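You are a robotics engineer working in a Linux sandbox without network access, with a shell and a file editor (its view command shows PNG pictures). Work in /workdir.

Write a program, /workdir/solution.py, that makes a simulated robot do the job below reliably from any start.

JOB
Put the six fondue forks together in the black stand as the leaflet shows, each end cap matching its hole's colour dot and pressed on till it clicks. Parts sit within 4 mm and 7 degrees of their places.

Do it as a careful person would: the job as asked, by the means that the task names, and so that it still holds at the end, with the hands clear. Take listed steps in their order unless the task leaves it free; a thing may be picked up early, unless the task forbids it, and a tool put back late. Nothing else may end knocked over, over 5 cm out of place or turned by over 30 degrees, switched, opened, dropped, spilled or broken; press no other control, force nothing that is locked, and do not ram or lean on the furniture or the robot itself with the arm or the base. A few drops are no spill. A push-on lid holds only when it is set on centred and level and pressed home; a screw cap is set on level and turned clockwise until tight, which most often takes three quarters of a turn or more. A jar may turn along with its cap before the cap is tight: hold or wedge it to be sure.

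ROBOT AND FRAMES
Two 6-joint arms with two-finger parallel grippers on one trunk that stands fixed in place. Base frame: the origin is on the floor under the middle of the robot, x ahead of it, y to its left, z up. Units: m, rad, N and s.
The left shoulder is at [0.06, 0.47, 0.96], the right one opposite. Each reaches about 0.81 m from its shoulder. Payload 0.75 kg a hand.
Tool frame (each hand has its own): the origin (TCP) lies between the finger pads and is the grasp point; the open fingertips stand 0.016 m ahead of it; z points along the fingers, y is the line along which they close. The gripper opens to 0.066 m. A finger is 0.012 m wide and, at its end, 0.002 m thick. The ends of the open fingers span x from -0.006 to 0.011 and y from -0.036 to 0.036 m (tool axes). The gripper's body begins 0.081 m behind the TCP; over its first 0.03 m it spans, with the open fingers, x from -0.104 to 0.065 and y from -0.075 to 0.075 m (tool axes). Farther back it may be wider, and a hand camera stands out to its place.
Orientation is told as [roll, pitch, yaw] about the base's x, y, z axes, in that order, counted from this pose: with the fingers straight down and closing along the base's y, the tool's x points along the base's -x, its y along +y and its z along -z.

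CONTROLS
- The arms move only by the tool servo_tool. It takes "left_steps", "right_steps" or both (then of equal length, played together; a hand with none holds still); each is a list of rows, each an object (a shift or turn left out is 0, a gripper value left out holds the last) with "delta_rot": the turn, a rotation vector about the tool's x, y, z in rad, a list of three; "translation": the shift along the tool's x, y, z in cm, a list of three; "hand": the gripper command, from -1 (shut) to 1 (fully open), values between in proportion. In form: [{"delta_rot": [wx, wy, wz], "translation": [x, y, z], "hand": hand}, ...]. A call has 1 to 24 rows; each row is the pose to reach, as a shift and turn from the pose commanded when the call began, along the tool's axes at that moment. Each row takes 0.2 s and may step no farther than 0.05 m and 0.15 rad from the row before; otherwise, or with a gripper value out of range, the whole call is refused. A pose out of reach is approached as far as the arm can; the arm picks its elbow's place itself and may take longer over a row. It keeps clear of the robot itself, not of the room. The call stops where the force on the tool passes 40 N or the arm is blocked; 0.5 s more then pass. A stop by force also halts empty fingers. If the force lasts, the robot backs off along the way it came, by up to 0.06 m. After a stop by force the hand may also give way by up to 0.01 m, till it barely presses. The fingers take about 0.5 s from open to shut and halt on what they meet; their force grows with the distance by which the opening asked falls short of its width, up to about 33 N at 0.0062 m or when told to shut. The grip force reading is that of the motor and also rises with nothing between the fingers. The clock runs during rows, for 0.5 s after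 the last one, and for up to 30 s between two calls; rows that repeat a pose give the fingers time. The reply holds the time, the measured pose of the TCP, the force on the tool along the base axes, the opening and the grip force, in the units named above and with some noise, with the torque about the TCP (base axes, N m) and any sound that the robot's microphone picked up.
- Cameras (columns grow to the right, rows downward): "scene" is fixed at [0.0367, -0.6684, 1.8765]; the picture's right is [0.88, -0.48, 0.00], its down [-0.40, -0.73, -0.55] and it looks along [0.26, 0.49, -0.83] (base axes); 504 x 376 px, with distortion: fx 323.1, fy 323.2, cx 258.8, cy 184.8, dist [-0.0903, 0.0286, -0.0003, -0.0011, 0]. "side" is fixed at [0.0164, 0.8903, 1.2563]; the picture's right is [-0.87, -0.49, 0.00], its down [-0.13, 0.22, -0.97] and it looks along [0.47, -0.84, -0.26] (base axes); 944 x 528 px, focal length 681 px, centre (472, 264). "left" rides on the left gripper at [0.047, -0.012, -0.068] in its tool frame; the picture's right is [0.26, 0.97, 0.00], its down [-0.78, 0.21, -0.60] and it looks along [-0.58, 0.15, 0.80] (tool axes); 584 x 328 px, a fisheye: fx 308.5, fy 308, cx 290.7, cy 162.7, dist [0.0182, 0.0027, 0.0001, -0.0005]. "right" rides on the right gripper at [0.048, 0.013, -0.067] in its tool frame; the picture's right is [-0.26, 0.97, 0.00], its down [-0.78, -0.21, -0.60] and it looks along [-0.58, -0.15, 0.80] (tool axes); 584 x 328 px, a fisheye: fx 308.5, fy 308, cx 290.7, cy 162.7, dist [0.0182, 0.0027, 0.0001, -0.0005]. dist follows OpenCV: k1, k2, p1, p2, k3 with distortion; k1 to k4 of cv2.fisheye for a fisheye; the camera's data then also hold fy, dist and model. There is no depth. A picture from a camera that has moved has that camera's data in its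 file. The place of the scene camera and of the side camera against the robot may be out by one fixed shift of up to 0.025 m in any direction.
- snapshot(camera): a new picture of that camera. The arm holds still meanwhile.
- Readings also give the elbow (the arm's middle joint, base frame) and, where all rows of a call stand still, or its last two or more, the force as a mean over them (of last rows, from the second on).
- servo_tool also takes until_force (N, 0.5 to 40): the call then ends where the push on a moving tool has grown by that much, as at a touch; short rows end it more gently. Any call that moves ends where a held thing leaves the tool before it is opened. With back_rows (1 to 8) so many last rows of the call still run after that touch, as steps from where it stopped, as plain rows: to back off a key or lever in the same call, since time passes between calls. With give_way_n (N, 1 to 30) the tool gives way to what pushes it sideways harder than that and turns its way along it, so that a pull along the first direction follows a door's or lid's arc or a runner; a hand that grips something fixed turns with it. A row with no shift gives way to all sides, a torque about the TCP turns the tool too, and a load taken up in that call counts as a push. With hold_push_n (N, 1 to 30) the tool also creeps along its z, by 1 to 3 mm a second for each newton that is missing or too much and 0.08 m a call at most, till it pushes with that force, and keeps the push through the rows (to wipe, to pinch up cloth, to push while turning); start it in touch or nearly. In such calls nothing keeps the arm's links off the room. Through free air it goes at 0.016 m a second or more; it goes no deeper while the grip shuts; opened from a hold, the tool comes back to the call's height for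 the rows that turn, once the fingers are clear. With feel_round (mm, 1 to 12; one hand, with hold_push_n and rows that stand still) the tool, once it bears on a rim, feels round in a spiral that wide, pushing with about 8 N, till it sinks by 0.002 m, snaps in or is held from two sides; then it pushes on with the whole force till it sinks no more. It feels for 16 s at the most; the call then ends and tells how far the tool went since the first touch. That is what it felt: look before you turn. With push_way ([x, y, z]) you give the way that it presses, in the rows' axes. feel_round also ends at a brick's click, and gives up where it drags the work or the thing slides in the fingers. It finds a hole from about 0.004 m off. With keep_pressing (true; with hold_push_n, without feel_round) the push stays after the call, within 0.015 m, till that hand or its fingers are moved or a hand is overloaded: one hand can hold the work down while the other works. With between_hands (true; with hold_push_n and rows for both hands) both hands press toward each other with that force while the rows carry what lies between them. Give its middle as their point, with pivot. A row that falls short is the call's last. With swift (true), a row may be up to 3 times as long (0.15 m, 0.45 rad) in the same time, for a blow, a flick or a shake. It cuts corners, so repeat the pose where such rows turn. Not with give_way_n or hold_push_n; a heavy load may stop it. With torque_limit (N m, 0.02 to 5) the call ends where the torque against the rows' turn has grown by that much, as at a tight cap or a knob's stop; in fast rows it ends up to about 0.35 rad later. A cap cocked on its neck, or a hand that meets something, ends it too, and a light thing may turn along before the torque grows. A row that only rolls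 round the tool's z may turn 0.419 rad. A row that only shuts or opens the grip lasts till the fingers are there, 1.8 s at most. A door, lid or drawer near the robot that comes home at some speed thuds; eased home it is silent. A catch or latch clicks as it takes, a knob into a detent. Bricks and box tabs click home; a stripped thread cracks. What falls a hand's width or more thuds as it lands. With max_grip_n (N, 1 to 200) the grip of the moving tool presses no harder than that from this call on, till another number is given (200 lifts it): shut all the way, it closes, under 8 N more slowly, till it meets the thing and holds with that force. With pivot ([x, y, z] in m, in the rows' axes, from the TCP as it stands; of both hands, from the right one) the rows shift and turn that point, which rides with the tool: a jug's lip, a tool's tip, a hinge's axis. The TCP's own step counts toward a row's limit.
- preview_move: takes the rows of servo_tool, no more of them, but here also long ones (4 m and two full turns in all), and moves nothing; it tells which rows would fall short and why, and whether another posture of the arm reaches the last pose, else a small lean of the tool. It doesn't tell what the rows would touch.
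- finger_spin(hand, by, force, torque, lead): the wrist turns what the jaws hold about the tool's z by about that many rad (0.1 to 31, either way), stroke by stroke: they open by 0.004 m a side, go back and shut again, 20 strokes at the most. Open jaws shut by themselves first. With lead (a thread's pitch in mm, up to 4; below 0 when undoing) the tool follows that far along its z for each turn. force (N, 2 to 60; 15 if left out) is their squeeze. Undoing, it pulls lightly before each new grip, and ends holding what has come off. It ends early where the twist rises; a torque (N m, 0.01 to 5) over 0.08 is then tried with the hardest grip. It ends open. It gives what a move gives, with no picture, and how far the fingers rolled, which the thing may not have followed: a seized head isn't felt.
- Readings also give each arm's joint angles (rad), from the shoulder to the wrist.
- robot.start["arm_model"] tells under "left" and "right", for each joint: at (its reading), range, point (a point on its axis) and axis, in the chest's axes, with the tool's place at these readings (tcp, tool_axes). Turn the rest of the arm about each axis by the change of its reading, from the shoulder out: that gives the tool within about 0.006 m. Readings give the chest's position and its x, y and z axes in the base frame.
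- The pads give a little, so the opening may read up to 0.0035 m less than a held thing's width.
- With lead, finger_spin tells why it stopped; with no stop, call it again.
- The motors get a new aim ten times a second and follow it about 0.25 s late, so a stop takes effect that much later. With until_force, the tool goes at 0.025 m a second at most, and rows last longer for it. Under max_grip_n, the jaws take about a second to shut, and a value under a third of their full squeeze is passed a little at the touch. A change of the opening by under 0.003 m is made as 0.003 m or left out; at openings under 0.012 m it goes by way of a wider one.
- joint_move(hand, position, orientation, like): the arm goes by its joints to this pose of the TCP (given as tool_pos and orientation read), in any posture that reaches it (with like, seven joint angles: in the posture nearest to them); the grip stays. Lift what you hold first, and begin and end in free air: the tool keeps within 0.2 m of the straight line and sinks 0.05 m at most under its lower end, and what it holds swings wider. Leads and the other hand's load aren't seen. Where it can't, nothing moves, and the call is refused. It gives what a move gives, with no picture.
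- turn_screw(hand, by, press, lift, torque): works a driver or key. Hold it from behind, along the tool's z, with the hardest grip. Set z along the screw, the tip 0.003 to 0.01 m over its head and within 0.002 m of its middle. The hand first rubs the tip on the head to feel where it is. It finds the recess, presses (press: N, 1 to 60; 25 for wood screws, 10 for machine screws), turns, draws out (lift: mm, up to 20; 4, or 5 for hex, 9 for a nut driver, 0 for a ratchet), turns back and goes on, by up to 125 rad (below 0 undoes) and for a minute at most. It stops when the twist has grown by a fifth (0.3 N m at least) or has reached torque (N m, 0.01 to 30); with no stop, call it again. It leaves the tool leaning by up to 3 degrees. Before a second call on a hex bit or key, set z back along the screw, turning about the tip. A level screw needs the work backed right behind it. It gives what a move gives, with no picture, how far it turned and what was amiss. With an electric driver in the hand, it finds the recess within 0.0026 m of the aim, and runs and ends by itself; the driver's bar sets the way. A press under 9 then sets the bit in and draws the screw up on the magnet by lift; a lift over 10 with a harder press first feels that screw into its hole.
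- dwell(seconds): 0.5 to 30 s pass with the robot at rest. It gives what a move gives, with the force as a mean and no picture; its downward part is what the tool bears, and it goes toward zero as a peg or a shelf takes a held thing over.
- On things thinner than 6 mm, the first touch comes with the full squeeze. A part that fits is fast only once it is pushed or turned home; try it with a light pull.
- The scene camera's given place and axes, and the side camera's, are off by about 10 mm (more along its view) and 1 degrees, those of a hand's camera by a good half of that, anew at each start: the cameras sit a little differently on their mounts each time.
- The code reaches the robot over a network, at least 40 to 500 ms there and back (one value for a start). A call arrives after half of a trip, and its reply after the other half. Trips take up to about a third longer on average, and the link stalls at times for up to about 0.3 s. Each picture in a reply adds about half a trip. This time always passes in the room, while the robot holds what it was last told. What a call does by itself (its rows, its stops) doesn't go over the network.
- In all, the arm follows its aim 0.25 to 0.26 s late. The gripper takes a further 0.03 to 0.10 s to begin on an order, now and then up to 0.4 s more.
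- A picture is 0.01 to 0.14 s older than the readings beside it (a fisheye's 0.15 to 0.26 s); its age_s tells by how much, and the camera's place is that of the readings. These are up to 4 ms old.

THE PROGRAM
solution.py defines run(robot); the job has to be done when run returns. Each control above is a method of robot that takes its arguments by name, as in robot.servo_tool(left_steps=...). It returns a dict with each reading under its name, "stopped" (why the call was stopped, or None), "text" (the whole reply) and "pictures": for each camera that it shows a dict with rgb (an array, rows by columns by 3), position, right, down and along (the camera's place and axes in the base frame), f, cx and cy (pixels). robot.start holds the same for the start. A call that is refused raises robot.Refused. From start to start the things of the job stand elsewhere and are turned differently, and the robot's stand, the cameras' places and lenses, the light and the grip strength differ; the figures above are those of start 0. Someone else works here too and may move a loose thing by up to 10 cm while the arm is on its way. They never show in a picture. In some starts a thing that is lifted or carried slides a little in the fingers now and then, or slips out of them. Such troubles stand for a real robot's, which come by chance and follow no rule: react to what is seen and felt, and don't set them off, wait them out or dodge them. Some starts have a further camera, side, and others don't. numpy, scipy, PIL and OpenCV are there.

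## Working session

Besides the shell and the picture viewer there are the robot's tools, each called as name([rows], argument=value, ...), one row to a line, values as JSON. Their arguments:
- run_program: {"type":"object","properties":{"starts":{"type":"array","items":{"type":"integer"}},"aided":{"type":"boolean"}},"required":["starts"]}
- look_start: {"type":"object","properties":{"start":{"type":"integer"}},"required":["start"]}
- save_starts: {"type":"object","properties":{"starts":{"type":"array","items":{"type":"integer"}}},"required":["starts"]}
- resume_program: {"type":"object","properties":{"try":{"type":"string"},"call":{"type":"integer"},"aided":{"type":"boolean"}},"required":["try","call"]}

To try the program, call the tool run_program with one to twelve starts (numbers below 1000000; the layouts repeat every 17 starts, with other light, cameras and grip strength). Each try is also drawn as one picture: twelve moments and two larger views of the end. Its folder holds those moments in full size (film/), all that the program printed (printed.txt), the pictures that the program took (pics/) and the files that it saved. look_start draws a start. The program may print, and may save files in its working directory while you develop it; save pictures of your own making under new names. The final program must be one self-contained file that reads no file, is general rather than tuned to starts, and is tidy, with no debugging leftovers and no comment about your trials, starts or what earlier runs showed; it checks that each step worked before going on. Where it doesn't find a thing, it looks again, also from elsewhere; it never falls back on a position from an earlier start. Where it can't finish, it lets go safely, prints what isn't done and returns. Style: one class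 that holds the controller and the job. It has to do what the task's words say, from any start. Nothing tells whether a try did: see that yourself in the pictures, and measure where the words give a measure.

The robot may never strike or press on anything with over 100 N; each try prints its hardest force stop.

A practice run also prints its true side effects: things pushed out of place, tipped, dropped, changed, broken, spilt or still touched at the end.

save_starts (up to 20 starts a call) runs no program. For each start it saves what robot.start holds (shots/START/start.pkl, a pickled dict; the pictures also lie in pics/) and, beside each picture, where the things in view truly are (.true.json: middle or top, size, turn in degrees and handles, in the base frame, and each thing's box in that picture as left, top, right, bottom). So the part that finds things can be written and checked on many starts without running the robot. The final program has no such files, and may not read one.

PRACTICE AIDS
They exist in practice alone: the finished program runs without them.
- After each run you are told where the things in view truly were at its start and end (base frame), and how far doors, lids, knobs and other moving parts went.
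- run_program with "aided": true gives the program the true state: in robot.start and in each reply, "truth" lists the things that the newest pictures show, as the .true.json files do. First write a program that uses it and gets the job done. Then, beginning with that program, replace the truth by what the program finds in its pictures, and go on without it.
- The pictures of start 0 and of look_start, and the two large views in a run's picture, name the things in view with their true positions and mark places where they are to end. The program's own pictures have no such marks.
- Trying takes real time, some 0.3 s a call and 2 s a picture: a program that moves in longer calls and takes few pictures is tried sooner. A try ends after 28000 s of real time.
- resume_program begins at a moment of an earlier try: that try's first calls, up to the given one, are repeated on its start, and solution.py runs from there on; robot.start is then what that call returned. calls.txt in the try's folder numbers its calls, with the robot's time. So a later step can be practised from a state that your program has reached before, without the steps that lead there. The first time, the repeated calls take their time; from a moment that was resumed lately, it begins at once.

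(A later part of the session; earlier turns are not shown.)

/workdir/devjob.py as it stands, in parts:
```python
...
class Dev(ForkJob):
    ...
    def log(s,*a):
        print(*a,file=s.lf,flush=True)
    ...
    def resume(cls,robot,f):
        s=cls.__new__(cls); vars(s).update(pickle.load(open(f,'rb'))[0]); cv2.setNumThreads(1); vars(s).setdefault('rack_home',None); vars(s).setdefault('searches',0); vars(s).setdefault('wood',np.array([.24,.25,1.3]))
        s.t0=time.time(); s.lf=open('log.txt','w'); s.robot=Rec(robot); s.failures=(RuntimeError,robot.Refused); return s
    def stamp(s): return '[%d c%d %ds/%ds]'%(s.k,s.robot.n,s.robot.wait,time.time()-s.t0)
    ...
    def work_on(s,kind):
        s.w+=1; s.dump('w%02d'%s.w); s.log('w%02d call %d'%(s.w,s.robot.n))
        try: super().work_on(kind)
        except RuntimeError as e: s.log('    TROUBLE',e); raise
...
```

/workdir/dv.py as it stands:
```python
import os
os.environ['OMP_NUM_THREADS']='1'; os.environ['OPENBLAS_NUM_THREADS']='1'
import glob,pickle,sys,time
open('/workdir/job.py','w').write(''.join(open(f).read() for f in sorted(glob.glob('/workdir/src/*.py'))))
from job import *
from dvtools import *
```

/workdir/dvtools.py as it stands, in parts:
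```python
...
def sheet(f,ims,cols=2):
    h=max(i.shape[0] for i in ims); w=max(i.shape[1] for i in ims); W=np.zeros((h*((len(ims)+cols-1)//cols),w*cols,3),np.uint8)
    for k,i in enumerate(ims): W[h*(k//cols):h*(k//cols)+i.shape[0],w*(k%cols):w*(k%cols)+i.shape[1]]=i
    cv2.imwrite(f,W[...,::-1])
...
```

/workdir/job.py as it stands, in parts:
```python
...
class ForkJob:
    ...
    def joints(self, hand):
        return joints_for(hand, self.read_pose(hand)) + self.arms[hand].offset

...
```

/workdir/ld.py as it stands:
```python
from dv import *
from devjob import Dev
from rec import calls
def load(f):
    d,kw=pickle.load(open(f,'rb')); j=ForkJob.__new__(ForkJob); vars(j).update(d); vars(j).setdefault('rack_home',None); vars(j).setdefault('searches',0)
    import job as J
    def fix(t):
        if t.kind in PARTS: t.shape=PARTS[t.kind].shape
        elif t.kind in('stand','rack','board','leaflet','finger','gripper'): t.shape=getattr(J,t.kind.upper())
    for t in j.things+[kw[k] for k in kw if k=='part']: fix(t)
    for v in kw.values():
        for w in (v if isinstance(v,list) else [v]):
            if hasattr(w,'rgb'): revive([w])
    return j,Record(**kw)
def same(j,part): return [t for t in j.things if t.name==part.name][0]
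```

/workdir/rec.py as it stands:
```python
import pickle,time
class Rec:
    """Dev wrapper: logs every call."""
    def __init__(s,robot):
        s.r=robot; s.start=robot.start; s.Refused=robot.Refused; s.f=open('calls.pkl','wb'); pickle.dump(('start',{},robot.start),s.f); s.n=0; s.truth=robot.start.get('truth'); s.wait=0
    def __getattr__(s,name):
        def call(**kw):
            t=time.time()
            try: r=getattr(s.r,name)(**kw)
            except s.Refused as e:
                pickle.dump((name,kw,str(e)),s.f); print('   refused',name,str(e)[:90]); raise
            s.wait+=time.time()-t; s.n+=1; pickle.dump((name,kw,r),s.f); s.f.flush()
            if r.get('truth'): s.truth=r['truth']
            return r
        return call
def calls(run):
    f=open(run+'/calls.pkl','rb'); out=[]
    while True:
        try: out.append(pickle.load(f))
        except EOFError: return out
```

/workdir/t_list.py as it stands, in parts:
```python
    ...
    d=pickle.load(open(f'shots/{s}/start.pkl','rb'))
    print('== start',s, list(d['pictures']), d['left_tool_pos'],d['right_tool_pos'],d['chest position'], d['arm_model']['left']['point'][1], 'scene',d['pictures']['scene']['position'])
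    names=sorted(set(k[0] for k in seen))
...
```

run_program(starts=[114,116], aided=true)

```text
start 114: the program ran to its end; ended at 4741 s after 1012 calls; force stops 0; side effects: none; picture: runs/023_start114/film.png
truly, at the start (base frame, m): fork stand middle [0.505, 0.116, 0.97], turned -85.0 degrees; fork stem middle [0.355, -0.157, 1.023], turned -70.0 degrees; fork handle middle [0.416, 0.193, 0.953], turned -91.0 degrees; fork stem middle [0.394, -0.143, 1.023], turned -70.0 degrees; fork handle middle [0.415, 0.151, 0.953], turned -91.0 degrees; fork stem middle [0.369, -0.195, 1.023], turned -70.0 degrees; fork handle middle [0.414, 0.109, 0.953], turned -91.0 degrees; fork stem middle [0.408, -0.18, 1.023], turned -70.0 degrees; fork handle middle [0.412, 0.067, 0.953], turned -91.0 degrees; fork stem middle [0.382, -0.232, 1.023], turned -70.0 degrees; fork handle middle [0.411, 0.025, 0.953], turned -91.0 degrees; fork stem middle [0.422, -0.218, 1.023], turned -70.0 degrees; fork handle middle [0.41, -0.017, 0.953], turned -91.0 degrees; end cap middle [0.367, 0.068, 0.92], turned -91.0 degrees; end cap middle [0.364, -0.015, 0.92], turned -91.0 degrees; end cap middle [0.309, 0.193, 0.908], turned -175.0 degrees
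truly, at the end (base frame, m): fork stand middle [0.505, 0.116, 0.97], turned -85.0 degrees; fork stem middle [0.511, 0.054, 1.033], turned -1.0 degrees; fork handle middle [0.416, 0.193, 0.953], turned -91.0 degrees; fork stem middle [0.503, 0.137, 1.033], turned -49.0 degrees; fork handle middle [0.415, 0.151, 0.953], turned -91.0 degrees; fork stem middle [0.5, 0.179, 1.033], turned -31.0 degrees; fork handle middle [0.414, 0.109, 0.953], turned -91.0 degrees; fork stem middle [0.496, 0.221, 1.033], turned 3.0 degrees; fork handle middle [0.412, 0.067, 0.953], turned -91.0 degrees; fork stem middle [0.515, 0.012, 1.033], turned -52.0 degrees; fork handle middle [0.411, 0.025, 0.953], turned -91.0 degrees; fork stem middle [0.538, -0.53, 1.023], turned -95.0 degrees; fork handle middle [0.41, -0.017, 0.953], turned -91.0 degrees; end cap middle [0.367, 0.068, 0.92], turned -91.0 degrees; end cap middle [0.364, -0.015, 0.92], turned -91.0 degrees; end cap middle [0.309, 0.193, 0.908], turned -175.0 degrees
Trying again: a stem is not where it should be.
Trying again: a stem was not found.
Trying again: a stem was not found.
Trying again: a stem was not found.
Trying again: a stem was not found.
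Trying again: a stem was not found.
Trying again: a stem was not found.
Trying again: a stem was not found.
Trying again: a stem was not found.
Trying again: a stem was not found.
Trying again: a stem is not where it should be.
Trying again: a stem was not found.
Not finished: a stem was not found.
Fork 1 lacks its handle, cap.
Fork 2 lacks its handle, cap.
Fork 3 lacks its handle, cap.
Fork 4 lacks its stem, handle, cap.
Fork 5 lacks its handle, cap.
Fork 6 lacks its handle, cap.
[217 c1012 6278s/9325s]

start 116: the program ran to its end; ended at 1763 s after 805 calls; force stops 0; side effects: none; picture: runs/023_start116/film.png
truly, at the start (base frame, m): fork stand middle [0.506, 0.111, 0.97], turned -80.0 degrees; fork stem middle [0.372, -0.146, 1.023], turned -87.0 degrees; fork handle middle [0.405, 0.207, 0.953], turned -90.0 degrees; fork stem middle [0.414, -0.144, 1.023], turned -87.0 degrees; fork handle middle [0.405, 0.165, 0.953], turned -90.0 degrees; fork stem middle [0.374, -0.186, 1.023], turned -87.0 degrees; fork handle middle [0.404, 0.123, 0.953], turned -90.0 degrees; fork stem middle [0.416, -0.184, 1.023], turned -87.0 degrees; fork handle middle [0.404, 0.081, 0.953], turned -90.0 degrees; fork stem middle [0.376, -0.226, 1.023], turned -87.0 degrees; fork handle middle [0.404, 0.039, 0.953], turned -90.0 degrees; fork stem middle [0.418, -0.224, 1.023], turned -87.0 degrees; fork handle middle [0.404, -0.003, 0.953], turned -90.0 degrees; end cap middle [0.358, 0.081, 0.92], turned -90.0 degrees; end cap middle [0.358, -0.003, 0.92], turned -90.0 degrees; end cap middle [0.318, 0.235, 0.908], turned 80.0 degrees
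truly, at the end (base frame, m): fork stand middle [0.506, 0.111, 0.97], turned -80.0 degrees; fork stem middle [0.503, 0.132, 1.033], turned -13.0 degrees; fork handle middle [0.518, 0.049, 1.093], turned -79.0 degrees; fork stem middle [0.496, 0.173, 1.033], turned -42.0 degrees; fork handle middle [0.511, 0.091, 1.093], turned -72.0 degrees; fork stem middle [0.517, 0.049, 1.033], turned -42.0 degrees; fork handle middle [0.503, 0.132, 1.093], turned -68.0 degrees; fork stem middle [0.51, 0.091, 1.033], turned -51.0 degrees; fork handle middle [0.496, 0.172, 1.093], turned -26.0 degrees; fork stem middle [0.524, 0.008, 1.033], turned -52.0 degrees; fork handle middle [0.488, 0.214, 1.093], turned -59.0 degrees; fork stem middle [0.489, 0.214, 1.033], turned -43.0 degrees; fork handle middle [0.525, 0.008, 1.093], turned -56.0 degrees; end cap middle [0.489, 0.214, 1.143], turned -79.0 degrees; end cap middle [0.496, 0.173, 1.143], turned -111.0 degrees; end cap middle [0.503, 0.132, 1.143], turned 30.0 degrees
All six forks are together and every cap has clicked.
[60 c805 3933s/4246s]
```

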